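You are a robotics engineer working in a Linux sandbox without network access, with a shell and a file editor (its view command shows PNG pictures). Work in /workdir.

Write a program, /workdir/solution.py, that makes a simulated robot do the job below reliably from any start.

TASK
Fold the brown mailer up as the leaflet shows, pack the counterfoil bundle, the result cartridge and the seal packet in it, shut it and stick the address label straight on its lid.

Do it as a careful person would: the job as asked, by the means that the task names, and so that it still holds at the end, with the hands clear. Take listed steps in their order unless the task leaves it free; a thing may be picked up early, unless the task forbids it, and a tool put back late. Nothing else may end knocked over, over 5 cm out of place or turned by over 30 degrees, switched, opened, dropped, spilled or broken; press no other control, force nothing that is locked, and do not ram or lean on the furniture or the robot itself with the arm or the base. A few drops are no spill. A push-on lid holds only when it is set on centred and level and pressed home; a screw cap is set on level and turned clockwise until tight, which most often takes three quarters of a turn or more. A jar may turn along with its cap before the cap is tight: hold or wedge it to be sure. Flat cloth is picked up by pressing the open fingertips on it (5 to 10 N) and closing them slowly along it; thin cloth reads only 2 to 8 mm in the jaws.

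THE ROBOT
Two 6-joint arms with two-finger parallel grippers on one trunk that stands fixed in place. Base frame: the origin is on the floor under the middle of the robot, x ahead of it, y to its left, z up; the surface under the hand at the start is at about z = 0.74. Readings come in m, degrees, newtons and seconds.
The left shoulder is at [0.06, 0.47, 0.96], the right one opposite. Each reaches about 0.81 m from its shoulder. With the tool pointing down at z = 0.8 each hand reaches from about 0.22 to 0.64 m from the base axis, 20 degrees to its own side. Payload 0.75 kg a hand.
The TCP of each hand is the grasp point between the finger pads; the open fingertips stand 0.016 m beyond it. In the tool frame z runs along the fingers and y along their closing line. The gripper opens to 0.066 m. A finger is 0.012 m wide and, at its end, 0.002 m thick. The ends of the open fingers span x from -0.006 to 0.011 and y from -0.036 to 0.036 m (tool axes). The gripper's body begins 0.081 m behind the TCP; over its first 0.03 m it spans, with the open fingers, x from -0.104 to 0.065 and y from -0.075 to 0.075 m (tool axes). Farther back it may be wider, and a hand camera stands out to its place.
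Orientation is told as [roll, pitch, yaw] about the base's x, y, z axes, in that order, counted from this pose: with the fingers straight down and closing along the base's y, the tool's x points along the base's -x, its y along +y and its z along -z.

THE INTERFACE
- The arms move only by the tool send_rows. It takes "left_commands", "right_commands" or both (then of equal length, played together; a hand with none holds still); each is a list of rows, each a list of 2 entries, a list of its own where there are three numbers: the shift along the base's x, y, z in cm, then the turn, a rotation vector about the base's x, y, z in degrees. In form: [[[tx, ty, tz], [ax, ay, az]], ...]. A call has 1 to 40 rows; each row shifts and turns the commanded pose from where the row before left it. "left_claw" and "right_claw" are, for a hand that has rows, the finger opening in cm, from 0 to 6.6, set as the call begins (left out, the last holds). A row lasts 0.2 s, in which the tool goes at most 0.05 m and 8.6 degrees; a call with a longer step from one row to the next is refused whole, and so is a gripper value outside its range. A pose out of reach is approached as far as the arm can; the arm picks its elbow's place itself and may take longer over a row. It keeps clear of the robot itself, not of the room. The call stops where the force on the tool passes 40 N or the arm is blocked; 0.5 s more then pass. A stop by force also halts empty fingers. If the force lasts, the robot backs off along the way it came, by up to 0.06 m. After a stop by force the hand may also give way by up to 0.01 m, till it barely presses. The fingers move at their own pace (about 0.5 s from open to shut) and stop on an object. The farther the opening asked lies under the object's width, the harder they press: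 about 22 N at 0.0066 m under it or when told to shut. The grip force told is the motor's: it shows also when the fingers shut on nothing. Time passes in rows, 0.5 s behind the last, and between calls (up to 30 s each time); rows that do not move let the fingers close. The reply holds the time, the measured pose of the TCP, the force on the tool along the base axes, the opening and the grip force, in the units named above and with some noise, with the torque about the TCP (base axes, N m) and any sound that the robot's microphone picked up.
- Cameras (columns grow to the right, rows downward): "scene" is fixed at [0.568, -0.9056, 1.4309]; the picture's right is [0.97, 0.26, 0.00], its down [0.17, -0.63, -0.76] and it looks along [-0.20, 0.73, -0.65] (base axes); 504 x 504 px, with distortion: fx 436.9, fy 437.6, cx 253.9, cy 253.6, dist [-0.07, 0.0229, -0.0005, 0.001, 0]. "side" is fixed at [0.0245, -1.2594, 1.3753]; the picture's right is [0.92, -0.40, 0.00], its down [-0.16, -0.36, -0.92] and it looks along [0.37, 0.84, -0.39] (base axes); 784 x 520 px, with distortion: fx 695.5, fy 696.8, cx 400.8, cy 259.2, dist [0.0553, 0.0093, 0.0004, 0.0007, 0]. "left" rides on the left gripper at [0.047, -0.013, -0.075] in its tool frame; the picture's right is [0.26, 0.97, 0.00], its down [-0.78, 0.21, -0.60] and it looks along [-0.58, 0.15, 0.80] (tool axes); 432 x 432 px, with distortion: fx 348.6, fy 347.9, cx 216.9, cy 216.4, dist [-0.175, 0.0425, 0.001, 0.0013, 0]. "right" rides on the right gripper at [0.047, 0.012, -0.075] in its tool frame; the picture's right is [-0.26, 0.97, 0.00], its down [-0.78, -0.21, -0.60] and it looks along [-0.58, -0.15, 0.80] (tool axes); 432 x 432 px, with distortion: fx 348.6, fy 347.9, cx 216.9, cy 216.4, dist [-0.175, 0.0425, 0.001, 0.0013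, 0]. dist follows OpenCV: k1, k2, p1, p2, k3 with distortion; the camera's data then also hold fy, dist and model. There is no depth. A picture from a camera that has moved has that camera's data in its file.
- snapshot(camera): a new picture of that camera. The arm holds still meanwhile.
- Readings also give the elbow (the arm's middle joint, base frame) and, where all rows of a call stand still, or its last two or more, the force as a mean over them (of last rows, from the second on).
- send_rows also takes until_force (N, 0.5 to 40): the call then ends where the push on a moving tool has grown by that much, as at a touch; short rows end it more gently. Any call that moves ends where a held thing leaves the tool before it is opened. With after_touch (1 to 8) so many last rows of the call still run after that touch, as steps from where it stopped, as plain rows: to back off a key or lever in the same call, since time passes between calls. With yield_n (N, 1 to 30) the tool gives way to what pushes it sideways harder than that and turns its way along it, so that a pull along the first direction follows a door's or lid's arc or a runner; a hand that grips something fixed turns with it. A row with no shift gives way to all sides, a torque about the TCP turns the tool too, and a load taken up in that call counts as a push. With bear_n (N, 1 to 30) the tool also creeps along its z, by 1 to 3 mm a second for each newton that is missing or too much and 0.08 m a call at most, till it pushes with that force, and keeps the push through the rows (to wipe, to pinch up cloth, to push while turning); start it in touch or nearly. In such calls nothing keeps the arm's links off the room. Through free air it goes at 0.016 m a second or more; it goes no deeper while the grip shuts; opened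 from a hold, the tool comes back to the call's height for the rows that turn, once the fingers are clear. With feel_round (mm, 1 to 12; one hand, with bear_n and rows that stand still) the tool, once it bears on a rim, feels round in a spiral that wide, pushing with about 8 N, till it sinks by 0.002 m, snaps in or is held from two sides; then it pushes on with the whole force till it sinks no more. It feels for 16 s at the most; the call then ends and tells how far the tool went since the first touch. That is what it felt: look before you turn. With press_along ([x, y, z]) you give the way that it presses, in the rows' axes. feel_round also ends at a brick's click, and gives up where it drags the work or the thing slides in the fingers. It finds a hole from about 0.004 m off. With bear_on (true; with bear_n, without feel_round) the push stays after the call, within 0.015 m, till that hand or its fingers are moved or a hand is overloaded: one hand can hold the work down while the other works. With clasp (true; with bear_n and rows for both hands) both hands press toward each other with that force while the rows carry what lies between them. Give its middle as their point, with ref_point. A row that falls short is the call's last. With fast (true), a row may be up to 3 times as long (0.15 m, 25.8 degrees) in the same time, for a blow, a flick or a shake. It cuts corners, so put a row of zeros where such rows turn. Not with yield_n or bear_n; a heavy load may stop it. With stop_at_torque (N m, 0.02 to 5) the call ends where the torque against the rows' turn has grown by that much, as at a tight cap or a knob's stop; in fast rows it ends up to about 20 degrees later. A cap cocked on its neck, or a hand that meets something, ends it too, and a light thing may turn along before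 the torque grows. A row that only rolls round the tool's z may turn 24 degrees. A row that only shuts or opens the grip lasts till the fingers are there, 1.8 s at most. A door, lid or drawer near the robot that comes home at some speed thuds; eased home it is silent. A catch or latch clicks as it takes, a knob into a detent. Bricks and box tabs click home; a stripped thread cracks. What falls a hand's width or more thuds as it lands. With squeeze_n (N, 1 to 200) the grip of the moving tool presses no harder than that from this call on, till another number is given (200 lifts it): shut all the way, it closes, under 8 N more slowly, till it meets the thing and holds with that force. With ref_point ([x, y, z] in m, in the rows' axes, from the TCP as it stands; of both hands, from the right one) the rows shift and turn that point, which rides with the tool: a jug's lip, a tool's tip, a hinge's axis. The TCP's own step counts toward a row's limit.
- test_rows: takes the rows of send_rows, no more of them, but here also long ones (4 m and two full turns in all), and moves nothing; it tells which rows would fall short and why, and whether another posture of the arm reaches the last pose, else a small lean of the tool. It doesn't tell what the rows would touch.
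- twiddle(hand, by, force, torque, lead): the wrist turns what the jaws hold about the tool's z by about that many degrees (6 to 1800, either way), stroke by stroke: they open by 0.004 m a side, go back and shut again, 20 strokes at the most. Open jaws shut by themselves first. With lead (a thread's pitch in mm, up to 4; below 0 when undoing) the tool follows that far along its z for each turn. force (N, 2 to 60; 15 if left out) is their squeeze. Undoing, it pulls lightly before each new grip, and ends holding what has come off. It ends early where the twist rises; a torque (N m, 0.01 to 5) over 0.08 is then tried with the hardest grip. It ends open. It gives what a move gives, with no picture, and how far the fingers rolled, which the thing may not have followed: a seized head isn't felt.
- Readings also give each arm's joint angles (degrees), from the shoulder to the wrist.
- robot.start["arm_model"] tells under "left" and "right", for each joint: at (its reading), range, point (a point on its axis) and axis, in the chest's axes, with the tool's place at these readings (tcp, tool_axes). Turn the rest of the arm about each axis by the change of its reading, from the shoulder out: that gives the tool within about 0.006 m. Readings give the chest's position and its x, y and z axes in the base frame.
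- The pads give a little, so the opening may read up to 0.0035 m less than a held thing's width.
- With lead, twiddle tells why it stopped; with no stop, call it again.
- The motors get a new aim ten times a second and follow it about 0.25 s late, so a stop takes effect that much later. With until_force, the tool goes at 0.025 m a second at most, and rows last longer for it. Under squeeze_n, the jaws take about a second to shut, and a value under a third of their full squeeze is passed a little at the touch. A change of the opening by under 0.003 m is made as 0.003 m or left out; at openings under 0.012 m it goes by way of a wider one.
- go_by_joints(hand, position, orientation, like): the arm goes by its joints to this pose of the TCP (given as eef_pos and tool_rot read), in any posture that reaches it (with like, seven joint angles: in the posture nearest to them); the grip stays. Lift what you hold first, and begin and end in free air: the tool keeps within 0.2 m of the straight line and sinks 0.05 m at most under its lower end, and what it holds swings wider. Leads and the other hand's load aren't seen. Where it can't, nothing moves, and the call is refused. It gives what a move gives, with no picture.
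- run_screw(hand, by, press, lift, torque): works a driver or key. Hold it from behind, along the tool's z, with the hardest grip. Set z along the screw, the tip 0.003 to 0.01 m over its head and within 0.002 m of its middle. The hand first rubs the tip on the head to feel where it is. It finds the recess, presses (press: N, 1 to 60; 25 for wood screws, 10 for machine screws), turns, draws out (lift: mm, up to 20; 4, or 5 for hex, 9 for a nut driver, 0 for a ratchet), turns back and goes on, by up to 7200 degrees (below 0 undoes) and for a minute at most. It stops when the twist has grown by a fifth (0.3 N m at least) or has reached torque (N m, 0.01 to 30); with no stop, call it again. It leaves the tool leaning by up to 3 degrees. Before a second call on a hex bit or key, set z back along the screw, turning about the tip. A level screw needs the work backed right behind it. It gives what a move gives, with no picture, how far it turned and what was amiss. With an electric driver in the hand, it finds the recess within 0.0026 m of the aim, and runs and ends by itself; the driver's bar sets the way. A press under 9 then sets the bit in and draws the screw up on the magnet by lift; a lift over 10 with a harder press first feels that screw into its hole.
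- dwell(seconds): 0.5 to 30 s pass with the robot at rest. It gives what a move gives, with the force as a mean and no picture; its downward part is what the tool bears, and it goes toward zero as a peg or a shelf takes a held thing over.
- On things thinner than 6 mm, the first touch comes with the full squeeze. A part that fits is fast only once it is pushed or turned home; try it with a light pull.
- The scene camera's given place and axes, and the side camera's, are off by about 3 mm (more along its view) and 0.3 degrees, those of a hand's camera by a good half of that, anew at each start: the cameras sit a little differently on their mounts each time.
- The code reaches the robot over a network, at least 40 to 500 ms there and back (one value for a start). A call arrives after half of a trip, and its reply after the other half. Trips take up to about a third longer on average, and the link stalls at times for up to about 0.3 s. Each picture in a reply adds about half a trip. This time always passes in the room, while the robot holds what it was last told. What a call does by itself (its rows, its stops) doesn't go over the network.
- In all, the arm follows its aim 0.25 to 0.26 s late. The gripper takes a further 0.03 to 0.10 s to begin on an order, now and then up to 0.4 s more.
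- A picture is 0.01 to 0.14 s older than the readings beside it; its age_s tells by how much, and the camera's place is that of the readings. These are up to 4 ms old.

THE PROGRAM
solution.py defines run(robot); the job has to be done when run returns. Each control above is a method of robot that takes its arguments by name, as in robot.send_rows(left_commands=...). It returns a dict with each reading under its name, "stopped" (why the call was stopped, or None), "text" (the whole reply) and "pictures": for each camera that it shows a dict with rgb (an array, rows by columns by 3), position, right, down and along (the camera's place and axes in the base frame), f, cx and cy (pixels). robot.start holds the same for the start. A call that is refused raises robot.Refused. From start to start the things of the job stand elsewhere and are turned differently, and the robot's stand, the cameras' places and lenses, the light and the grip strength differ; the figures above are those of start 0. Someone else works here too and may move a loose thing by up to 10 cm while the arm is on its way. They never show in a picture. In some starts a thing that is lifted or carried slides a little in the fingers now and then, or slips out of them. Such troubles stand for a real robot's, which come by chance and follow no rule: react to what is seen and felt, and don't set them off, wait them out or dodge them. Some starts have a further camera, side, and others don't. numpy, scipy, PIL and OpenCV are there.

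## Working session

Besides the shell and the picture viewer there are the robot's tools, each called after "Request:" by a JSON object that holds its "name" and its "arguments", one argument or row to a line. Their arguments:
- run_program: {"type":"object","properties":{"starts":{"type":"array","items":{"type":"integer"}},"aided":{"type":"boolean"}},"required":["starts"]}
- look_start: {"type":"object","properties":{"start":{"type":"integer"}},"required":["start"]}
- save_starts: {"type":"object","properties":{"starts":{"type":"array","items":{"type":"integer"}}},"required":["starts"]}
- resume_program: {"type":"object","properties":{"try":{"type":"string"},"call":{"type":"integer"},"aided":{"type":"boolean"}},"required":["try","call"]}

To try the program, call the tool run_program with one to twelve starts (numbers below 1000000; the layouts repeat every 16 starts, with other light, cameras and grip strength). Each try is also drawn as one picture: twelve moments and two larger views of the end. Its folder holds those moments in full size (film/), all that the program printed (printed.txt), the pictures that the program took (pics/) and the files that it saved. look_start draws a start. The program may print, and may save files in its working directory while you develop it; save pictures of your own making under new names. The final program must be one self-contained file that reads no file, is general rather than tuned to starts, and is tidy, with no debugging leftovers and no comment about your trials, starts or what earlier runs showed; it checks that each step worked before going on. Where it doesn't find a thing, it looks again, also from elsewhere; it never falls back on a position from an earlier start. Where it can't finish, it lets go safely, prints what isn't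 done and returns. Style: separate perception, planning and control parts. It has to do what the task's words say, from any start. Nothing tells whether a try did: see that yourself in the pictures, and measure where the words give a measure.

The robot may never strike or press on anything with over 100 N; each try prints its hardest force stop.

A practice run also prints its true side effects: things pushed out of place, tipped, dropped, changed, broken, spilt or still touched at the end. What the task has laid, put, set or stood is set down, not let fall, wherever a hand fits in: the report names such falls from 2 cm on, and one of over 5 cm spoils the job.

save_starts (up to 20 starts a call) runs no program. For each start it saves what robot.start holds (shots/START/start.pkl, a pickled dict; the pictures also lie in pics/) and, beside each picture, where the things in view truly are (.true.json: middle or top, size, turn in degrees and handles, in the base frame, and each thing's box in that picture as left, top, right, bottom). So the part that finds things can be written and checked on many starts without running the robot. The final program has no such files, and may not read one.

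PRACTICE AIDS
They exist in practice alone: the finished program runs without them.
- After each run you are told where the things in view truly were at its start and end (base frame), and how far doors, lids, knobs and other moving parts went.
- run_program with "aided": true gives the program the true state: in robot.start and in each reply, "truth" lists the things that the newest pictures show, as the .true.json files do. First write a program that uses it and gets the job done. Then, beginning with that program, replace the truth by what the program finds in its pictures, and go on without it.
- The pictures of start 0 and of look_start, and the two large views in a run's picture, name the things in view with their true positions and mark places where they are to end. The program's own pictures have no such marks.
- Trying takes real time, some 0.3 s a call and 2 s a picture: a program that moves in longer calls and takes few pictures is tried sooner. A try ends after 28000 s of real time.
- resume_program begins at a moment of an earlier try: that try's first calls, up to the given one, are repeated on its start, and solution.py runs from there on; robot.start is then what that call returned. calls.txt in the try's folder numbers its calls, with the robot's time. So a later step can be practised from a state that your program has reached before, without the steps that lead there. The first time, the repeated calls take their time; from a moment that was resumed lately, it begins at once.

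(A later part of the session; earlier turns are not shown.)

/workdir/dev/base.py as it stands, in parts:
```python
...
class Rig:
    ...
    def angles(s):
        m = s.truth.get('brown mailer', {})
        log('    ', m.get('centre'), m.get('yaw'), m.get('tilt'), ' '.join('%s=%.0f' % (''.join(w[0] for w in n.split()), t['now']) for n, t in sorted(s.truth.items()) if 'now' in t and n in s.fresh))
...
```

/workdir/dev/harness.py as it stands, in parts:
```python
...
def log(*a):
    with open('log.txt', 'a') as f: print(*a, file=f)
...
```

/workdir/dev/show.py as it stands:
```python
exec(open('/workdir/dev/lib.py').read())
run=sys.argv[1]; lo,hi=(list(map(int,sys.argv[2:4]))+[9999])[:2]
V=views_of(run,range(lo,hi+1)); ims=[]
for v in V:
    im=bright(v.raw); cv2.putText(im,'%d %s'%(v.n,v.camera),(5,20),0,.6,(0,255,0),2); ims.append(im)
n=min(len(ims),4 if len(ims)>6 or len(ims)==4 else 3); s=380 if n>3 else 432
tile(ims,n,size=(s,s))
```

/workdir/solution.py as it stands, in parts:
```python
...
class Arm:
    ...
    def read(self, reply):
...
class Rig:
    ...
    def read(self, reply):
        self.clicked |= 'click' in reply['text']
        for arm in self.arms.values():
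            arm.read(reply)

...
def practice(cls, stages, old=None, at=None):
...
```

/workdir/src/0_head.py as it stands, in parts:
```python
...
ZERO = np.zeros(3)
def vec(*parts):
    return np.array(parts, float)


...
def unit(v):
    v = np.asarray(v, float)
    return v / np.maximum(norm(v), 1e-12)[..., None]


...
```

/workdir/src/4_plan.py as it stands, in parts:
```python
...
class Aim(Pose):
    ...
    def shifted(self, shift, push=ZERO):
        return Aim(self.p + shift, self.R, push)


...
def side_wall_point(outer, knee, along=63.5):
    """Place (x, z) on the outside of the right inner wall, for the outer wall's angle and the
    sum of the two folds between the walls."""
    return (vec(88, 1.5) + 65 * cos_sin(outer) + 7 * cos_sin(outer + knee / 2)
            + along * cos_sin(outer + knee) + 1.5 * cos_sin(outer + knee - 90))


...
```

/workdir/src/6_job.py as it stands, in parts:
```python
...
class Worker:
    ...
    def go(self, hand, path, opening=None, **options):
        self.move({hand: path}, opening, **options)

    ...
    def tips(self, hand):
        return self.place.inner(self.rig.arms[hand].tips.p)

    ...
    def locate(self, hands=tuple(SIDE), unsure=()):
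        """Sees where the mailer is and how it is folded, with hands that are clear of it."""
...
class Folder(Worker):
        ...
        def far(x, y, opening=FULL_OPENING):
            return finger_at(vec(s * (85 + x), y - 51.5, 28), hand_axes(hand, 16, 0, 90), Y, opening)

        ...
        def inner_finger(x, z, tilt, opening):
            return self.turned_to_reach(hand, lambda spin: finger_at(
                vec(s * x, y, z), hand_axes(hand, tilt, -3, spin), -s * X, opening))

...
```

Request:
{"name": "run_program", "arguments": {
  "starts": [3],
  "aided": true
}}

```text
start 3: the program ran to its end; ended at 176 s after 92 calls; force stops 0; side effects: returns box is still touched; picture: runs/054_start3/film.png
truly, at the start (base frame, m): brown mailer middle [0.337, -0.001, 0.741], turned -89.0 degrees; counterfoil bundle middle [0.413, 0.277, 0.748], turned 15.0 degrees; brown mailer inside top [0.341, -0.001, 0.743], turned -89.0 degrees; result cartridge middle [0.472, 0.382, 0.748], turned -10.0 degrees; seal packet middle [0.528, 0.241, 0.748], turned 38.0 degrees; address label middle [0.43, -0.353, 0.815], turned -99.0 degrees; brown mailer left inner wall middle [0.334, 0.191, 0.741], turned to -0.0 degrees (shut 90.0, open 0.0); brown mailer right front ear middle [0.255, -0.11, 0.741], turned to -0.0 degrees (shut 90.0, open 0.0); brown mailer front wall middle [0.253, -0.002, 0.741], turned to -0.0 degrees (shut 90.0, open 0.0); brown mailer right outer wall middle [0.338, -0.122, 0.741], turned to -0.0 degrees (shut 90.0, open 0.0); brown mailer left wall top middle [0.335, 0.156, 0.741], turned to -0.0 degrees (shut 90.0, open 0.0); brown mailer right wall top middle [0.338, -0.158, 0.741], turned to -0.0 degrees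 (shut 90.0, open 0.0); brown mailer right inner wall middle [0.339, -0.193, 0.741], turned to -0.0 degrees (shut 90.0, open 0.0); brown mailer right back ear middle [0.42, -0.108, 0.741], turned to 0.0 degrees (shut 90.0, open 0.0); brown mailer left outer wall middle [0.335, 0.12, 0.741], turned to -0.0 degrees (shut 90.0, open 0.0); brown mailer left back ear middle [0.418, 0.107, 0.741], turned to 0.0 degrees (shut 90.0, open 0.0)
truly, at the end (base frame, m): brown mailer middle [0.379, 0.004, 0.742], turned -91.0 degrees; counterfoil bundle middle [0.413, 0.277, 0.748], turned 15.0 degrees; brown mailer inside top [0.383, 0.004, 0.743], turned -91.0 degrees; result cartridge middle [0.472, 0.382, 0.748], turned -10.0 degrees; seal packet middle [0.528, 0.241, 0.748], turned 38.0 degrees; address label middle [0.43, -0.353, 0.815], turned -99.0 degrees; brown mailer right outer wall middle [0.377, -0.117, 0.741], turned to 0.0 degrees (shut 90.0, open 0.0); brown mailer right back ear middle [0.459, -0.105, 0.742], turned to 0.1 degrees (shut 90.0, open 0.0); brown mailer right front ear middle [0.317, -0.101, 0.772], turned to -22.0 degrees (shut 90.0, open 0.0); brown mailer right wall top middle [0.376, -0.153, 0.742], turned to 0.1 degrees (shut 90.0, open 0.0); brown mailer front wall middle [0.327, 0.004, 0.774], turned to 89.6 degrees (shut 90.0, open 0.0); brown mailer back wall middle [0.463, 0.002, 0.741], turned to 0.0 degrees (shut 90.0, open 0.0); brown mailer right inner wall middle [0.375, -0.188, 0.742], turned to -0.0 degrees (shut 90.0, open 0.0); brown mailer right lid wing middle [0.543, -0.1, 0.742], turned to 0.1 degrees (shut 90.0, open 0.0); brown mailer left inner wall middle [0.382, 0.195, 0.742], turned to -0.0 degrees (shut 90.0, open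 0.0); brown mailer lid middle [0.545, 0.001, 0.742], turned to 0.0 degrees (shut 90.0, open 0.0)
truly, parts that move: brown mailer left inner wall turns from 90 (shut) to 0 (open) degrees: -0 at the start, -0 to -0 on the way, -0 at the end; brown mailer right front ear turns from 90 (shut) to 0 (open) degrees: -0 at the start, -41.7 to -0 on the way, -22 at the end; brown mailer front wall turns from 90 (shut) to 0 (open) degrees: -0 at the start, -0 to 150.2 on the way, 89.6 at the end; brown mailer right outer wall turns from 90 (shut) to 0 (open) degrees: -0 at the start, -0 to 0.3 on the way, 0 at the end; brown mailer left wall top turns from 90 (shut) to 0 (open) degrees: -0 at the start, -0 to 0.1 on the way, 0.1 at the end; brown mailer right wall top turns from 90 (shut) to 0 (open) degrees: -0 at the start, -0 to 0.1 on the way, 0.1 at the end; brown mailer right inner wall turns from 90 (shut) to 0 (open) degrees: -0 at the start, -0 to -0 on the way, -0 at the end; brown mailer right back ear turns from 90 (shut) to 0 (open) degrees: 0 at the start, 0 to 0.1 on the way, 0.1 at the end
```

```bash
cd /workdir && cat > lg <<'E'
#!/bin/bash
# lg [run-prefix] [from] [to] [all]
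d=$(ls -d /workdir/runs/$1* | tail -1); awk -v a=${2:-0} -v b=${3:-9999} '{if($1+0>0)n=$1; if(n>=a&&n<=b)print}' $d/log.txt | cut -c1-190 | if [ -z "$4" ]; then grep -v '| $'; else cat; fi
E
./lg 054 0 77; ./lg 054 78 999 a; python3 dev/show.py 054 24
```

```text
== begin at call 0
3 look_round |L -285,-55,264 e-1,-1,0 F3,5,1 w66 |R 280,-64,263 e0,1,0 F-3,4,2 w66 | box=1,337,1 cb=-277,413,8,105,0 rc=-382,472,8,80,0 sp=-241,528,8,128,0 al=353,430,75,-9,0
shift [3.5 1.1 0. ] 15
== front at call 24
25 rise |L -162,195,137 e0,-1,-1 F-1,-2,1 w66 |R 172,190,128 e2,-1,-4 F1,-2,0 w66 | box=5,338,1
28  SEE ag0.94 err -0.2,0.1,-0.6 
31 slide_to |L -92,12,5 e2,-7,1 F-6,-9,13 w12 |R 95,9,5 e-1,-6,1 F6,-8,13 w12 | box=0,401,1
32 rise |L -97,16,125 e-2,-1,0 F1,2,-2 w12 |R 95,13,124 e1,0,-1 F0,0,-3 w12 | box=1,403,1
35  SEE ag0.94 err -0.3,0.1,-0.6 
39  SEE ag0.94 err -0.0,0.7,-0.5 
46 lift_edge |L -45,-80,32 e0,-4,-7 F1,-10,-5 w66 | fw=18
47 lift_edge |L -47,-94,48 e-1,1,1 F7,3,-5 w66 |R 1,56,4 e1,-1,-1 F1,0,19 w59 | fw=2
51 lift_edge |L -48,-77,38 e0,-4,-8 F4,-8,-4 w66 | fw=25 box=3,406,1
52 lift_edge |L -49,-97,53 e-1,0,-1 F8,3,-4 w66 |R 1,56,4 e2,0,-1 F0,0,20 w60 | fw=7
54 raise_front |L -51,-3,46 e-5,-3,-8 F1,-3,9 w36 | fw=137 lfe=-3 rfe=-3
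55 raise_front |L -51,0,42 e-5,-3,-8 F-3,-6,11 w35 | fw=142 lfe=-15 rfe=-15
56 raise_front |L -51,2,39 e-5,-3,-8 F-6,-9,17 w35 | fw=148 lfe=-29 rfe=-29
57 raise_front | fw=150 lfe=-42 rfe=-42
58 raise_front |L -48,-64,56 e-3,-1,-3 F-6,-2,2 w36 | fw=90 lfe=-22
59 rise |L -47,-63,125 e0,-1,0 F1,0,-4 w36 |R 0,57,127 e2,0,2 F-2,2,-3 w60 | rfe=-22
62  SEE ag0.78 err -0.1,1.0,0.1 fw~89
66  SEE ag0.78 err -0.3,1.2,0.1 
69 slide_to |L -100,5,5 e-4,4,1 F3,6,1 w12 |R 99,5,5 e5,4,1 F-3,6,1 w12 | box=1,379,0
70 rise |L -97,2,126 e0,-1,1 F1,1,-3 w12 |R 92,2,124 e-1,-1,-1 F-1,0,-4 w12 | box=2,377,0
73  SEE ag0.88 err -0.4,0.9,0.1 
== ears at call 73
77  SEE ag0.79 err -0.5,0.9,0.1 
78 hold_base |R 70,20,12 e1,-1,0 F-1,1,2 w50 | 
79 hold_base |R 72,18,4 e3,-3,-1 F5,-4,23 w48 | 
80 lift_edge |L -109,72,109 e0,-2,0 F-5,-5,0 w66 | 
81 lift_edge |L -109,73,21 e0,-2,0 F1,0,2 w66 | 
82 lift_edge |L -109,74,10 e-3,-1,2 F-10,-10,14 w66 | 
83 lift_edge |L -100,75,10 e-1,1,0 F-12,-5,6 w66 |R 73,18,4 e3,-3,-1 F5,-4,23 w49 | 
84 lift_edge |L -77,58,35 e17,-13,-1 F1,1,-5 w66 | lbe=6 box=1,379,-1
85 lift_edge |L -111,71,45 e1,0,1 F5,6,-5 w66 |R 73,17,4 e3,-3,-1 F4,-3,21 w49 | 
86 bend_ear |L -65,74,50 e-5,3,-1 F-6,-6,2 w66 | lbe=76
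87 bend_ear |L -23,75,22 e-3,3,3 F-7,-6,5 w66 | lbe=172
88 bend_ear |L -73,71,48 e0,1,-1 F6,7,-3 w66 | lbe=89
89 bend_ear |L -82,69,99 e0,-1,0 F5,7,-2 w66 | 
90 locate |L -269,1,122 e-1,0,0 F3,4,-2 w66 | 
91  SEE ag0.78 err 0.5,0.2,-0.3 lbe~41
EXC Failure('check') [('ears', 1346), ('ok', 1343)]
```

View /workdir/runs/054_start3/film.png

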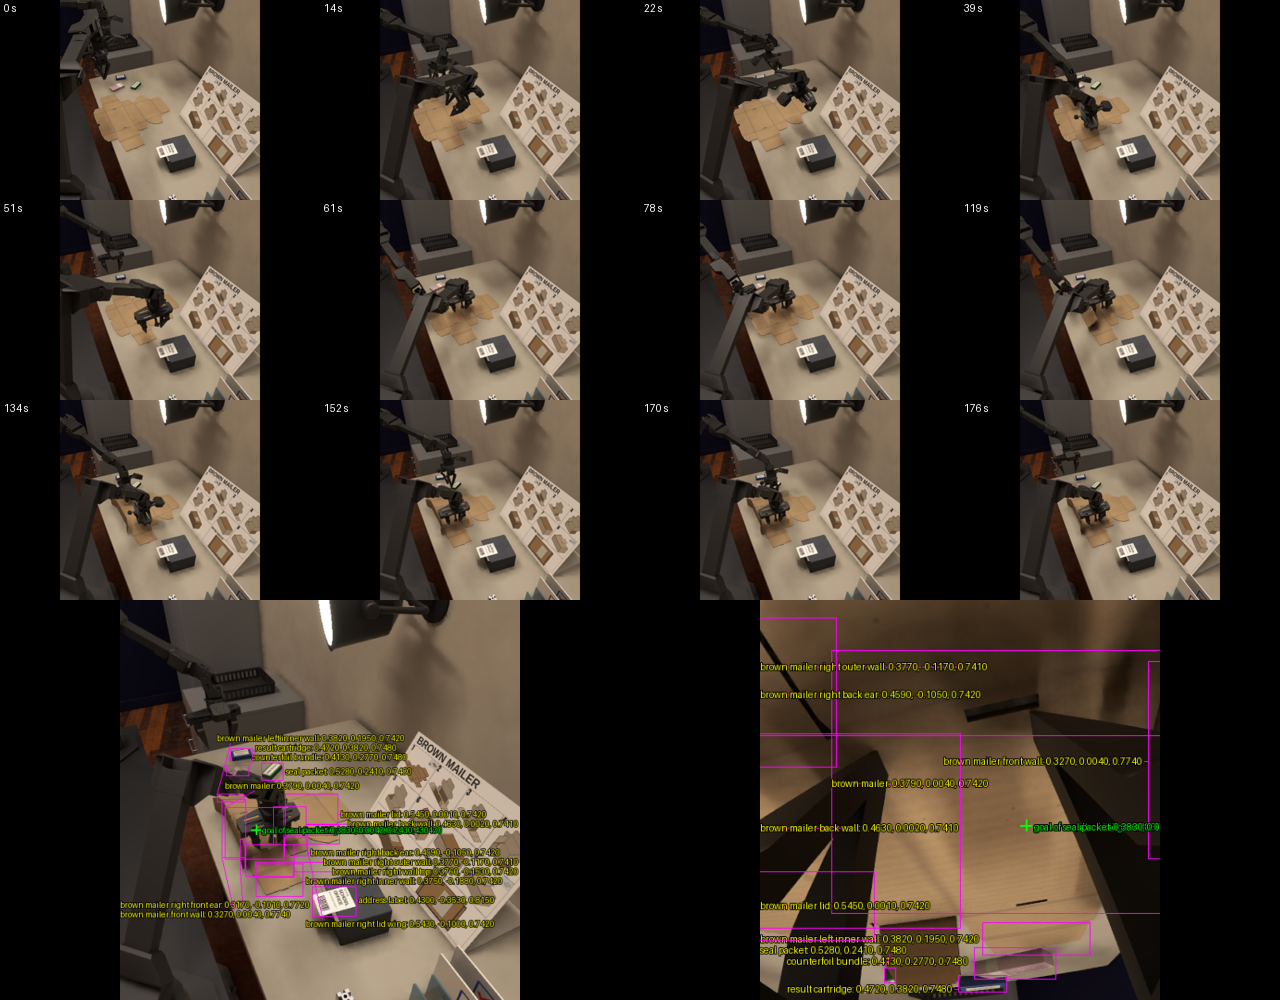

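```bash
cd /workdir && python3 dev/show.py 054 76 91
```

```text
(no output)
```

View /workdir/tmp/a.png

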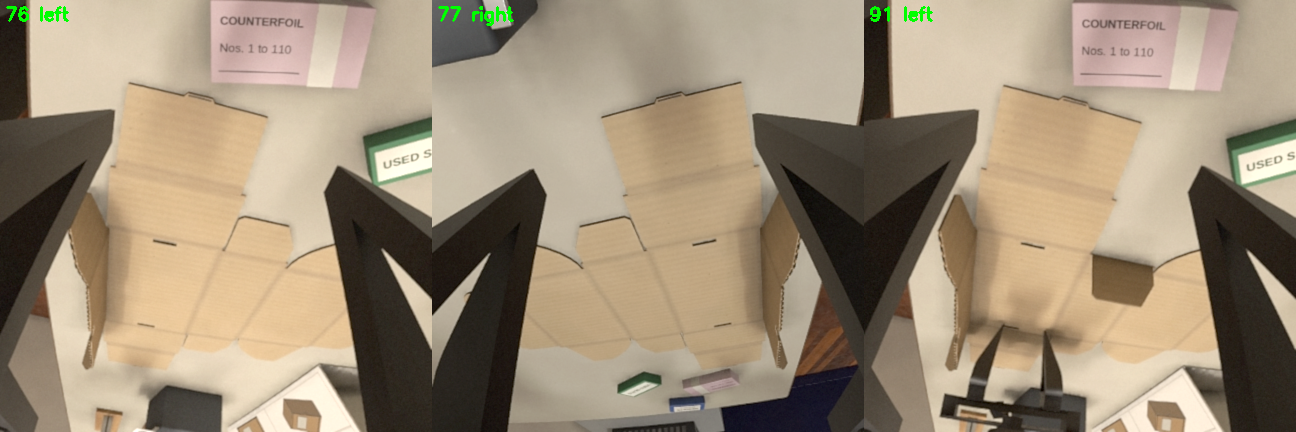

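```bash
cd /workdir && cat > ed <<'E'
#!/usr/bin/env python3
# ed FILE <<< "old\n=====\nnew\n#####\n..."
import sys,glob
p=glob.glob('/workdir/src/%s*'%sys.argv[1])[0] if sys.argv[1][0].isdigit() else '/workdir/'+sys.argv[1]; s=open(p).read()
for part in sys.stdin.read().rstrip('\n').split('\n#####\n'):
    a,b=(part+'\n').split('\n=====\n'); b=b[:-1] if b.endswith('\n') else b
    if '\n.....\n' in a:
        x,y=a.split('\n.....\n'); assert s.count(x)==1,(s.count(x),x); i=s.index(x); a=s[i:s.index(y,i+len(x))+len(y)]
    assert s.count(a)==1,(s.count(a),a); s=s.replace(a+'\n','') if b=='' else s.replace(a,b)
open(p,'w').write(s)
E
chmod +x ed
cat > res <<'E'
#!/bin/bash
# res RUN STAGE [x-file] : build a solution that resumes RUN at STAGE
cd /workdir; ./build ${3:-x4}; echo "run=practice(JOB,STAGES,'$1','$2')" >> solution.py; grep "== $2 at" runs/$1*/log.txt
E
chmod +x res
./ed dev/x4.py <<'E'
run=practice(Folder,[begin,front,ears,back,rollr,rolll,flaps,shut,press,end])
=====
JOB,STAGES=Folder,[begin,front,ears,back,rollr,rolll,flaps,shut,press,end]; run=practice(JOB,STAGES)
E
./ed 3 <<'E'
    def climb(self, values, steps):
        for step in steps:
            for way in np.eye(len(values)):
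                values = max((values + k * step * way for k in (0, -1, 1, -2, 2)), key=self.overlap)
=====
    def climb(self, values):
        for step, count in ((1, 1), (.6, 2), (.7, 5), (.4, 2), (.2, 2), (.1, 2)):
            for way in np.eye(len(values)):
                values = max((values + k * step * way for k in sorted(range(-count, count + 1), key=abs)),
                             key=self.overlap)
#####
self.climb(np.zeros(len(self.doubts)), (1, .6, .4, .2, .1)))
=====
self.climb(np.zeros(len(self.doubts))))
#####
max((self.climb(start, (1, .6, .4, .2, .1)) for start in starts),
                               key=self.overlap))
=====
max(map(self.climb, starts), key=self.overlap))
E
./ed 6 <<'E'
        self.angles[ear] = 45
=====
        self.angles[ear] = 89
#####
        return self.angles[ear] > 75
=====
        upright = self.angles[ear] > 25
        self.angles[ear] = 89 * upright
        return upright
E
./res 054 ears
```

```text
== ears at call 73
```

Request:
{"name": "resume_program", "arguments": {
  "try": "054_start3",
  "call": 73,
  "aided": true
}}

```text
start 3: the program ran to its end; ended at 414 s after 155 calls; force stops 0; side effects: returns box left back ear is still touched; picture: runs/055_start3/film.png
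truly, at the start (base frame, m): brown mailer middle [0.337, -0.001, 0.741], turned -89.0 degrees; counterfoil bundle middle [0.413, 0.277, 0.748], turned 15.0 degrees; brown mailer inside top [0.341, -0.001, 0.743], turned -89.0 degrees; result cartridge middle [0.472, 0.382, 0.748], turned -10.0 degrees; seal packet middle [0.528, 0.241, 0.748], turned 38.0 degrees; address label middle [0.43, -0.353, 0.815], turned -99.0 degrees; brown mailer left inner wall middle [0.334, 0.191, 0.741], turned to -0.0 degrees (shut 90.0, open 0.0); brown mailer right front ear middle [0.255, -0.11, 0.741], turned to -0.0 degrees (shut 90.0, open 0.0); brown mailer front wall middle [0.253, -0.002, 0.741], turned to -0.0 degrees (shut 90.0, open 0.0); brown mailer right outer wall middle [0.338, -0.122, 0.741], turned to -0.0 degrees (shut 90.0, open 0.0); brown mailer left wall top middle [0.335, 0.156, 0.741], turned to -0.0 degrees (shut 90.0, open 0.0); brown mailer right wall top middle [0.338, -0.158, 0.741], turned to -0.0 degrees (shut 90.0, open 0.0); brown mailer right inner wall middle [0.339, -0.193, 0.741], turned to -0.0 degrees (shut 90.0, open 0.0); brown mailer right back ear middle [0.42, -0.108, 0.741], turned to 0.0 degrees (shut 90.0, open 0.0); brown mailer left outer wall middle [0.335, 0.12, 0.741], turned to -0.0 degrees (shut 90.0, open 0.0); brown mailer left back ear middle [0.418, 0.107, 0.741], turned to 0.0 degrees (shut 90.0, open 0.0)
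truly, at the end (base frame, m): brown mailer middle [0.386, 0.002, 0.741], turned -85.0 degrees; counterfoil bundle middle [0.412, 0.278, 0.748], turned 15.0 degrees; brown mailer inside top [0.39, 0.003, 0.743], turned -85.0 degrees; result cartridge middle [0.472, 0.382, 0.748], turned -10.0 degrees; seal packet middle [0.528, 0.241, 0.748], turned 38.0 degrees; address label middle [0.43, -0.353, 0.815], turned -99.0 degrees; brown mailer left back ear middle [0.407, 0.092, 0.772], turned to 84.9 degrees (shut 90.0, open 0.0); brown mailer left front ear middle [0.35, 0.084, 0.772], turned to 90.4 degrees (shut 90.0, open 0.0); brown mailer left outer wall middle [0.376, 0.12, 0.755], turned to 25.0 degrees (shut 90.0, open 0.0); brown mailer left wall top middle [0.373, 0.152, 0.771], turned to 3.0 degrees (shut 90.0, open 0.0); brown mailer left lid wing middle [0.428, 0.107, 0.856], turned to 0.1 degrees (shut 90.0, open 0.0); brown mailer left inner wall middle [0.371, 0.179, 0.792], turned to 12.0 degrees (shut 90.0, open 0.0); brown mailer back wall middle [0.437, 0.007, 0.774], turned to 91.0 degrees (shut 90.0, open 0.0); brown mailer front wall middle [0.335, -0.002, 0.774], turned to 90.1 degrees (shut 90.0, open 0.0); brown mailer lid middle [0.437, 0.007, 0.856], turned to -1.2 degrees (shut 90.0, open 0.0); brown mailer right wall top middle [0.397, -0.126, 0.796], turned to 33.4 degrees (shut 90.0, open 0.0)
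truly, parts that move: brown mailer left inner wall turns from 90 (shut) to 0 (open) degrees: -0 at the start, -0 to 31.2 on the way, 12 at the end; brown mailer right front ear turns from 90 (shut) to 0 (open) degrees: -0 at the start, -41.7 to 172 on the way, 89.7 at the end; brown mailer front wall turns from 90 (shut) to 0 (open) degrees: -0 at the start, -0 to 150.2 on the way, 90.1 at the end; brown mailer right outer wall turns from 90 (shut) to 0 (open) degrees: -0 at the start, -0 to 90.5 on the way, 51.8 at the end; brown mailer left wall top turns from 90 (shut) to 0 (open) degrees: -0 at the start, -0 to 15.8 on the way, 3 at the end; brown mailer right wall top turns from 90 (shut) to 0 (open) degrees: -0 at the start, -0 to 60.4 on the way, 33.4 at the end; brown mailer right inner wall turns from 90 (shut) to 0 (open) degrees: -0 at the start, -0 to 138.5 on the way, 77.7 at the end; brown mailer right back ear turns from 90 (shut) to 0 (open) degrees: 0 at the start, 0 to 172 on the way, 89.7 at the end
```

```bash
cd /workdir && ./lg 055 75 | grep -v -e bend_ear -e ' locate' -e ' rise'
```

```text
77  SEE ag0.78 err -0.5,0.7,0.1 fw~90
84 lift_edge |L -93,76,36 e0,2,0 F-6,1,-2 w66 | lbe=33
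85 lift_edge |L -110,74,45 e1,0,1 F5,6,-3 w66 |R 74,17,4 e3,-3,-1 F5,-5,21 w49 | lbe=11
91  SEE ag0.78 err -0.1,0.7,0.1 lbe~90
95  SEE ag0.79 err -0.6,0.7,0.2 
102 lift_edge |R 93,74,37 e0,2,1 F4,2,-2 w66 | rbe=34
103 lift_edge |L -73,3,4 e-2,-2,-1 F-5,-2,22 w41 |R 113,72,45 e1,0,1 F-4,8,-3 w66 | rbe=11
109  SEE ag0.81 err -0.1,0.9,-0.2 rbe~91
113  SEE ag0.79 err -0.1,1.2,-0.1 
117 fold_front_ |R 124,-7,20 e0,-3,-1 F4,-4,2 w60 | fw=91 rfe=26
118 fold_front_ |R 109,-5,16 e8,-2,-2 F15,-10,9 w21 | fw=93 rfe=68
119 fold_front_ |R 148,-58,28 e0,0,0 F-4,3,-4 w20 | fw=90 rfe=33
121 fold_front_ |R 89,-50,25 e9,1,-3 F13,-7,4 w65 | fw=93 rfe=96
122 fold_front_ |R 74,-40,26 e4,1,-2 F5,-3,1 w36 | fw=85 rfe=120
123 fold_front_ |R 68,-43,26 e6,2,-2 F6,-2,2 w21 | fw=90 rfe=144
124 fold_front_ |R 65,-48,26 e7,2,-2 F12,-6,8 w6 | fw=94 rfe=172
125 fold_front_ |R 60,-39,26 e2,0,-2 F3,-4,1 w66 | fw=90 rfe=91
129  SEE ag0.82 err -0.2,1.0,-0.4 rfe~90
134 lift_edge |R 174,10,62 e-2,0,0 F3,1,-3 w66 | riw=29 row=2 rwt=16
135 lift_edge |L -32,43,4 e-3,-1,-1 F-7,-5,24 w49 |R 202,9,70 e1,-1,0 F-3,4,-3 w66 | riw=8 row=0 rwt=1
136 loosen_side |R 91,11,129 e1,0,0 F5,-3,1 w66 | riw=22 row=60 rwt=12
137 loosen_side |R 207,9,144 e2,0,0 F-1,0,-4 w66 | riw=11
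139  SEE ag0.84 err -0.7,1.3,-0.5 row~28 rwt~6
143  SEE ag0.88 err 0.2,0.7,-0.5 
147 fold_front_ |L -125,-6,20 e0,-4,-1 F-4,-5,2 w60 | lfe=25
148 fold_front_ |L -106,-1,16 e-6,1,-2 F-6,-3,2 w20 | fw=92 lfe=80 box=0,383,-1
149 fold_front_ |L -147,-59,28 e0,-1,0 F5,3,-5 w20 | fw=90 lfe=38
151 fold_front_ |L -83,-51,27 e-4,1,-1 F-5,-4,1 w66 | fw=93 lfe=109
152 fold_front_ |L -73,-40,27 e-3,0,-1 F-5,-4,2 w36 | fw=83 lfe=125
153 fold_front_ |L -66,-41,27 e-5,2,-1 F-6,-4,1 w21 | fw=89 lfe=146
154 fold_front_ |L -62,-48,27 e-6,2,-1 F-10,-6,6 w6 | fw=92 lfe=172
155 fold_front_ |L -58,-40,29 e-2,0,1 F-5,-3,2 w66 | fw=89 lfe=91
159  SEE ag0.91 err -0.0,0.3,0.2 lfe~90
164 lift_edge |L -174,9,60 e3,-1,-1 F-3,0,-2 w66 | liw=31 lwt=16
165 lift_edge |L -201,9,70 e1,-1,0 F3,5,-3 w66 |R 31,42,4 e1,-2,-1 F3,-1,22 w50 | liw=10 lwt=1
166 loosen_side |L -91,10,129 e-1,0,0 F-4,-5,1 w66 | liw=23 low=60 lwt=11
167 loosen_side |L -207,8,144 e-2,-1,0 F0,1,-3 w66 | liw=12
169  SEE ag0.91 err 0.3,0.5,0.2 low~28 lwt~6 liw~4
== back at call 169
173  SEE ag0.93 err 0.0,0.1,0.2 
177 raise_back |L -86,35,38 e-1,0,0 F5,3,4 w2 |R 85,34,37 e1,-2,-1 F-2,2,3 w2 | bw=43 box=0,380,-1
180 raise_back |L -86,67,53 e-2,1,-1 F-7,-7,1 w16 | LID=42
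182 raise_back |L -86,59,55 e-1,-1,0 F8,8,1 w2 |R 84,28,33 e0,-3,-2 F2,-3,16 w2 | rbe=91 bw=49 LID=49
183 raise_back |L -86,52,55 e-1,-1,0 F6,6,4 w2 |R 84,23,28 e0,-4,-3 F2,-2,14 w2 | bw=57 LID=57
184 raise_back |L -86,43,54 e-1,-1,1 F6,5,7 w2 |R 85,17,22 e0,-5,-5 F4,-4,11 w2 | bw=67 LID=67
185 raise_back |L -86,45,54 e-1,-2,1 F2,3,11 w2 |R 85,16,22 e0,-4,-4 F3,-3,0 w2 | box=1,379,1
186 raise_back |R 85,18,22 e1,-3,-4 F3,-3,0 w16 | rbe=88
188 raise_back |L -86,32,51 e-1,1,4 F3,4,9 w2 | bw=80 LID=80
190  SEE ag0.89 err -1.5,-0.0,-0.4 bw~80
191 raise_back |L -86,22,43 e-1,-4,2 F-4,-5,28 w2 | bw=93 LID=93
193  SEE ag0.89 err -1.9,0.0,-0.3 bw~92 riw~5
196  SEE ag0.90 err -2.3,-0.2,-0.3 
197 raise_back |L -86,22,43 e-2,-9,-5 F-1,-1,4 w2 | box=0,381,2
199  SEE ag0.85 err -1.0,-0.9,-0.1 
202  SEE ag0.91 err -1.2,-0.2,-0.2 
== rollr at call 202
204 roll_side |R 81,-8,115 e3,2,-1 F4,-5,1 w16 | riw=21 rlw=-3 row=84 rwt=11 LID=91
205 roll_side |R 68,-9,90 e0,1,1 F3,-2,4 w56 | riw=39 row=90 rwt=17
206 roll_side |R 64,-10,76 e0,1,1 F3,-3,4 w64 | rbe=90 riw=52
207 roll_side |R 62,-12,58 e-1,0,2 F0,2,4 w64 | riw=72
208 roll_side |R 64,-9,47 e0,1,0 F3,-4,3 w59 | riw=90
209 roll_side |R 69,-10,42 e1,0,1 F4,-4,2 w50 | riw=104 bw=91 box=-3,383,1
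210 roll_side |R 72,-10,36 e0,0,1 F4,-4,3 w38 | riw=121 row=88
211 roll_side |R 76,-10,35 e-1,0,2 F3,-2,2 w32 | riw=130 rwt=14
212 roll_side |R 78,-11,33 e-2,0,3 F2,-2,3 w25 | riw=138 row=90
213 roll_side |R 76,-12,24 e-3,-2,2 F4,-3,3 w29 | rwt=16
215 roll_side |R 85,-12,9 e2,0,0 F-7,7,-6 w8 | riw=122 rwt=57 box=-6,385,1
216 roll_side |R 85,-13,10 e0,-1,-1 F-8,6,-4 w8 | box=-2,383,2
217 roll_side |R 85,-13,8 e1,-2,-3 F-7,5,0 w8 | lbe=87 riw=120 rwt=59
218 roll_side |R 85,-13,8 e2,-3,-3 F-3,2,0 w8 | box=1,381,2
222 roll_side |R 84,-15,9 e3,-2,-2 F-4,3,-5 w11 | box=2,383,3
223 roll_side |R 84,-15,10 e3,-2,-1 F-3,2,-4 w20 | rwt=53
224 roll_side |R 81,-20,92 e1,-1,2 F-1,1,-3 w40 | lbe=85 riw=78 row=52 rwt=33 box=2,387,5
227  SEE ag0.90 err -1.7,-0.2,0.0 bw~90 row~50 rwt~79 riw~108
EXC Failure('check') [('rollr', 1352), ('ok', 1345)]
```

```bash
cd /workdir
./ed 6 <<'E'
        for _ in range(4):
            if abs(short
.....
            self.locate(['right'])
=====
        self.creep('left', vec(0, -.35, -1), .8 * (87 - self.angles['back wall']))
        self.angles['back wall'] = 87
        self.locate(['right'])
#####
    def look_round(self, looks):
=====
    def creep(self, hand, way, distance):
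        """Pushes harder bit by bit, till the fingertips have gone so far."""
        way, start = unit(way), self.tips(hand)
        for _ in range(10):
            if (self.tips(hand) - start) @ way > distance - .3:
                return
            aim = self.aim(hand)
            self.go(hand, aim.shifted(ZERO, aim.push + 1.8 * way))

    def look_round(self, looks):
#####
        for knee, along, tilt, slack in ((55, 50, 30, 4)
.....
(158, 40, 7, 0)):
=====
        self.go(hand, inner_finger(*side_wall_point(89, 34, 34) + (2.5, 0), 30, 16), step=8)
        for knee, along, tilt, slack in ((55, 38, 30, 4), (70, 41, 30, 3), (90, 44, 30, 2), (105, 46, 26, 1),
                                         (120, 47, 21, 0), (135, 47, 16, 0), (147, 46, 11, 0), (158, 45, 7, 0)):
E
./res 055 back
```

```text
== back at call 169
```

Request:
{"name": "resume_program", "arguments": {
  "try": "055_start3",
  "call": 169,
  "aided": true
}}

```text
start 3: the program ran to its end; ended at 606 s after 158 calls; force stops 0; side effects: none; picture: runs/056_start3/film.png
truly, at the start (base frame, m): brown mailer middle [0.337, -0.001, 0.741], turned -89.0 degrees; counterfoil bundle middle [0.413, 0.277, 0.748], turned 15.0 degrees; brown mailer inside top [0.341, -0.001, 0.743], turned -89.0 degrees; result cartridge middle [0.472, 0.382, 0.748], turned -10.0 degrees; seal packet middle [0.528, 0.241, 0.748], turned 38.0 degrees; address label middle [0.43, -0.353, 0.815], turned -99.0 degrees; brown mailer left inner wall middle [0.334, 0.191, 0.741], turned to -0.0 degrees (shut 90.0, open 0.0); brown mailer right front ear middle [0.255, -0.11, 0.741], turned to -0.0 degrees (shut 90.0, open 0.0); brown mailer front wall middle [0.253, -0.002, 0.741], turned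 to -0.0 degrees (shut 90.0, open 0.0); brown mailer right outer wall middle [0.338, -0.122, 0.741], turned to -0.0 degrees (shut 90.0, open 0.0); brown mailer left wall top middle [0.335, 0.156, 0.741], turned to -0.0 degrees (shut 90.0, open 0.0); brown mailer right wall top middle [0.338, -0.158, 0.741], turned to -0.0 degrees (shut 90.0, open 0.0); brown mailer right inner wall middle [0.339, -0.193, 0.741], turned to -0.0 degrees (shut 90.0, open 0.0); brown mailer right back ear middle [0.42, -0.108, 0.741], turned to 0.0 degrees (shut 90.0, open 0.0); brown mailer left outer wall middle [0.335, 0.12, 0.741], turned to -0.0 degrees (shut 90.0, open 0.0); brown mailer left back ear middle [0.418, 0.107, 0.741], turned to 0.0 degrees (shut 90.0, open 0.0)
truly, at the end (base frame, m): brown mailer middle [0.265, -0.005, 0.741], turned -87.0 degrees; counterfoil bundle middle [0.412, 0.278, 0.748], turned 15.0 degrees; brown mailer inside top [0.269, -0.005, 0.743], turned -87.0 degrees; result cartridge middle [0.472, 0.382, 0.748], turned -10.0 degrees; seal packet middle [0.528, 0.241, 0.748], turned 38.0 degrees; address label middle [0.43, -0.353, 0.815], turned -99.0 degrees; label feeder middle [0.475, -0.36, 0.777], turned -99.0 degrees; brown mailer right wall top middle [0.272, -0.133, 0.796], turned to 48.9 degrees (shut 90.0, open 0.0); brown mailer left lid wing middle [0.289, 0.068, 0.856], turned to 102.4 degrees (shut 90.0, open 0.0); brown mailer right lid wing middle [0.296, -0.075, 0.856], turned to 102.7 degrees (shut 90.0, open 0.0); brown mailer right inner wall middle [0.27, -0.101, 0.805], turned to 69.3 degrees (shut 90.0, open 0.0); brown mailer left wall top middle [0.261, 0.08, 0.807], turned to 89.0 degrees (shut 90.0, open 0.0); brown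 mailer right outer wall middle [0.271, -0.113, 0.767], turned to 51.5 degrees (shut 90.0, open 0.0); brown mailer left back ear middle [0.29, 0.082, 0.772], turned to 89.5 degrees (shut 90.0, open 0.0); brown mailer left outer wall middle [0.261, 0.084, 0.774], turned to 89.6 degrees (shut 90.0, open 0.0); brown mailer right back ear middle [0.298, -0.089, 0.772], turned to 88.4 degrees (shut 90.0, open 0.0)
truly, parts that move: brown mailer left inner wall turns from 90 (shut) to 0 (open) degrees: -0 at the start, -0 to 110.8 on the way, 90.4 at the end; brown mailer right front ear turns from 90 (shut) to 0 (open) degrees: -0 at the start, -22 to 172 on the way, 90.6 at the end; brown mailer front wall turns from 90 (shut) to 0 (open) degrees: -0 at the start, -0 to 94.4 on the way, 89.7 at the end; brown mailer right outer wall turns from 90 (shut) to 0 (open) degrees: -0 at the start, -0 to 90.4 on the way, 51.5 at the end; brown mailer left wall top turns from 90 (shut) to 0 (open) degrees: -0 at the start, -0 to 99 on the way, 89 at the end; brown mailer right wall top turns from 90 (shut) to 0 (open) degrees: -0 at the start, -0 to 99.1 on the way, 48.9 at the end; brown mailer right inner wall turns from 90 (shut) to 0 (open) degrees: -0 at the start, -0 to 111.2 on the way, 69.3 at the end; brown mailer right back ear turns from 90 (shut) to 0 (open) degrees: 0 at the start, 0 to 172 on the way, 88.4 at the end
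```

```bash
cd /workdir && ./lg 056 188 | grep -v -e bend_ear -e ' locate' -e ' rise'; python3 dev/show.py 056 300
```

```text
188 raise_back |L -86,34,52 e-1,2,6 F4,4,13 w2 | bw=78 LID=78
190  SEE ag0.91 err -0.6,-0.7,-0.7 bw~80
191 creep |L -86,29,49 e-1,-3,3 F0,-1,12 w2 | bw=84 LID=84
192 creep |L -86,25,46 e-1,-7,0 F3,0,14 w2 | bw=88 LID=88
194  SEE ag0.90 err -1.6,-0.3,-0.7 bw~88 riw~4
== rollr at call 194
196 roll_side |R 79,-8,114 e2,1,-2 F4,-2,1 w16 | riw=18 row=88 rwt=9
197 roll_side |R 78,-9,99 e0,0,0 F0,0,3 w16 | riw=20 row=90 rwt=11
198 roll_side |R 72,-8,86 e-1,0,1 F3,-3,4 w45 | riw=29 rwt=26 bw=90 LID=90
199 roll_side |R 68,-8,76 e0,1,2 F3,-3,3 w54 | rbe=90 rwt=38
200 roll_side |R 64,-9,61 e-1,1,3 F2,-2,4 w60 | rwt=56
201 roll_side |R 64,-7,48 e1,1,1 F3,-3,2 w58 | rwt=74
202 roll_side |R 66,-7,40 e1,2,1 F6,-4,3 w51 | riw=27 rwt=89
203 roll_side |R 69,-7,32 e-1,2,1 F2,-2,3 w44 | riw=32 rwt=99 box=-2,377,0
204 roll_side |R 73,-6,29 e-2,1,2 F3,-3,2 w34 | riw=46
205 roll_side |R 77,-8,26 e-2,1,1 F3,-2,2 w27 | riw=59
208 roll_side |R 85,-9,11 e2,2,2 F-4,4,0 w8 | lbe=91 riw=111 rwt=69 box=-5,379,0
209 roll_side |R 85,-9,12 e-3,0,1 F-10,6,-5 w8 | box=-3,378,-1
212 roll_side |R 85,-9,10 e-1,-2,-1 F-9,5,11 w8 | box=-2,376,-1
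214 roll_side |R 87,-12,3 e3,-7,-8 F-8,3,10 w13 | lbe=89 box=0,375,-1
216 roll_side |R 85,-11,9 e2,-4,-2 F-1,1,-3 w20 | riw=106
217 roll_side |R 82,-7,90 e-1,1,0 F-1,1,-3 w40 | rlw=-2
220  SEE ag0.90 err -0.9,-0.6,-0.1 bw~90 row~80 rwt~81 riw~109
221 roll_side |R 86,-13,73 e3,-2,-3 F5,-3,0 w0 | rbe=88 riw=63 row=52 rwt=53
222 roll_side |R 84,-12,68 e2,-1,0 F0,-1,11 w0 | rwt=55
223 roll_side |R 84,-12,68 e1,-1,0 F0,1,15 w0 | bw=92
== rolll at call 224
225 hold_wall |R 80,17,72 e-5,5,24 F13,-12,27 w26 | rbe=90 riw=86 rwt=34 box=0,381,2
226 hold_wall |R 68,16,72 e-17,5,24 F-1,-1,18 w0 | rbe=92 rfe=95
232  SEE ag0.75 err 2.8,-0.6,-0.3 row~90 riw~98
233 roll_side |L -212,-15,44 e0,-1,-1 F-5,-5,3 w16 | liw=14
234 roll_side |L -80,-9,114 e-3,1,-2 F-5,-5,0 w16 | liw=20 lwt=9 rbe=94
235 roll_side |L -78,-9,100 e-1,1,1 F0,2,4 w16 | low=90
236 roll_side |L -71,-9,86 e1,1,1 F-4,-2,3 w46 | liw=32 lwt=24
237 roll_side |L -66,-8,77 e0,1,2 F-4,-3,5 w54 | liw=34 lwt=34 rbe=96 rfe=97
238 roll_side |L -63,-8,60 e0,2,2 F-5,-3,6 w62 | lwt=51
239 roll_side |L -64,-6,48 e-2,3,1 F-5,-4,3 w59 | lwt=68
240 roll_side |L -66,-6,39 e-3,4,1 F-5,-2,3 w51 | liw=32 lwt=85 rbe=98 bw=90
241 roll_side |L -69,-8,32 e-1,3,1 F-4,-3,2 w44 | lwt=98 rfe=100 box=2,383,2
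242 roll_side |L -73,-8,29 e-1,3,1 F-3,-3,3 w34 | liw=46 rbe=100
243 roll_side |L -77,-9,27 e0,2,1 F-4,-3,2 w28 | liw=56
244 roll_side |L -76,-9,24 e0,2,2 F-5,-3,3 w28 | rbe=102 rfe=102
246 roll_side |L -86,-12,11 e-6,3,2 F1,1,1 w8 | liw=110 lwt=70 rbe=104 rfe=105 LID=88 box=5,385,1
247 roll_side |L -86,-11,12 e1,2,1 F11,7,-7 w8 | rbe=106 rfe=107
252 roll_side |L -89,-16,3 e-3,-5,-8 F10,4,8 w13 | liw=104 lwt=76 box=4,383,2
253 roll_side |L -86,-13,8 e-1,-5,-3 F1,-1,-5 w12 | rbe=108 rfe=109
254 roll_side |L -86,-13,8 e-1,-5,-3 F-1,-1,0 w20 | liw=102 lwt=78
255 roll_side |L -86,-9,92 e-1,0,2 F1,0,-4 w40 | row=54
258  SEE ag0.79 err 1.1,0.5,-0.6 bw~88 low~81 lwt~81 liw~109
259 roll_side |L -86,-12,73 e-4,-3,-3 F-5,-3,2 w0 | rbe=110
260 roll_side |L -83,-10,69 e-1,-1,1 F-2,-1,8 w0 | liw=98 lwt=81
   !! ['heard: click']
261 roll_side |L -83,-10,68 e-1,-1,0 F0,1,14 w0 | liw=90 lwt=89
263 rolll |L -171,-26,131 e-2,1,1 F4,4,-2 w0 | rfe=111
264 let_go |R 68,16,72 e-14,7,24 F1,-3,22 w0 | rbe=112
265 let_go |R 79,15,71 e-11,10,23 F2,-3,21 w26 | rbe=116 rfe=117 box=-5,387,2
266 let_go |R 175,-23,130 e1,-1,0 F-3,4,-2 w26 | rfe=91 riw=66 row=52 rwt=46 box=1,382,0
269  SEE ag0.82 err -0.4,-1.3,-0.0 low~90 liw~98
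== flaps at call 269
274  SEE ag0.77 err -4.2,-2.6,0.1 fw~92 bw~84 l~4
276 bend_tuck |R -26,-13,128 e8,1,-16 F2,-4,4 w66 | l=2 tf=141 tilt=2
277 bend_tuck |R 257,-27,241 e1,-1,1 F-3,5,-1 w66 | l=0 tf=74
279  SEE ag0.78 err -3.7,-2.0,-0.2 l~5 tf~74
281 fold_wing |R 50,52,117 e3,0,-3 F3,-5,3 w46 | rbe=88 rlw=140 bw=87
282 fold_wing |R 42,50,117 e2,0,-3 F4,-5,3 w22 | rlw=157
283 fold_wing |R 43,56,117 e4,1,-3 F7,-6,3 w7 | l=2 rlw=172 bw=85 box=-1,382,1
285 fold_lid_fl |L -59,61,117 e-1,5,-3 F0,2,1 w2 | tilt=4
287 fold_lid_fl |L -158,58,117 e0,-1,-2 F1,4,-6 w30 | bw=88 rwt=52
289  SEE ag0.74 err 2.2,0.0,-0.8 rlw~172
291 fold_wing |L -50,54,116 e-3,0,-3 F-4,-5,2 w46 | llw=136 bw=85
292 fold_wing |L -43,53,117 e-2,0,-3 F-5,-5,3 w22 | llw=155
293 fold_wing |L -43,60,117 e-6,3,-3 F-8,-6,2 w7 | bw=88 llw=172 l=4
294 fold_wing |L -43,59,116 e-6,3,-3 F-7,-3,10 w7 | box=-1,384,0
295 fold_lid_fl | tilt=6
297 free_wings |L -47,39,117 e-1,-2,-2 F4,4,-6 w34 |R 49,37,118 e1,-1,-2 F-4,6,-4 w34 | llw=137 l=0 rlw=136 box=1,394,2 tilt=0
298 free_wings |L -166,32,119 e0,-1,-1 F1,6,-5 w50 |R 168,33,118 e0,-1,-2 F-1,4,-4 w50 | llw=103 rlw=104 box=0,395,0
301  SEE ag0.81 err -0.1,-1.4,0.1 fw~91 bw~86 l~3 llw~102 rlw~103
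== shut at call 302
305 tuck_in |L -11,62,56 e-3,1,0 F7,11,-3 w0 | box=0,392,2
307 tuck_in |L -11,66,55 e-2,0,0 F7,10,-4 w0 |R -9,-9,163 e2,1,-3 F-9,6,0 w44 | bw=91 l=6 tf=91 LID=97 box=1,388,2
308 tuck_in |L -7,60,54 e1,-5,-1 F6,11,-4 w0 |R -6,-28,131 e6,2,-7 F-9,4,-2 w44 | l=0 tf=74 LID=91
309 tuck_in |L -4,58,55 e5,-11,0 F4,6,-4 w0 |R -3,-24,109 e11,9,-10 F-1,0,2 w44 | box=2,385,3
310 tuck_in |L -1,56,54 e8,-22,-2 F1,2,-2 w0 |R -1,-6,99 e15,18,-6 F-1,0,2 w44 | box=4,376,4
311 tuck_in |L -2,56,54 e10,-27,-2 F1,0,-2 w0 |R 3,10,92 e20,25,-5 F5,-3,1 w44 | box=6,370,3
313 tuck_in |L 0,57,54 e10,-28,-1 F-2,-2,-1 w0 |R -2,4,77 e15,25,0 F-2,1,2 w44 | tf=78
314 tuck_in |L -1,60,56 e10,-25,0 F-2,-3,-2 w0 |R -6,-2,71 e12,23,4 F-1,0,2 w44 | l=3 tf=84 LID=93
316 tuck_in |L -180,137,115 e-2,1,-1 F3,9,-4 w0 |R -17,-31,153 e1,-1,3 F-1,1,-2 w44 | l=1 tf=74 LID=91
319  SEE ag0.82 err -0.5,-0.7,-0.1 bw~88
== press at call 320
321 press_lid |R 5,69,144 e2,1,-2 F8,-7,-1 w50 | LID=92 box=3,365,4
322 press_lid |R 7,78,71 e8,9,3 F-5,6,9 w50 | bw=91 l=12 riw=76 tf=84 LID=103 box=12,272,3
323 press_lid |R 5,74,139 e1,0,1 F-2,1,-3 w50 | l=2 riw=70 tf=74 LID=92 box=8,266,4
326  SEE ag0.92 err -0.9,1.4,-0.5 l~62 tf~90
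== end at call 326
```

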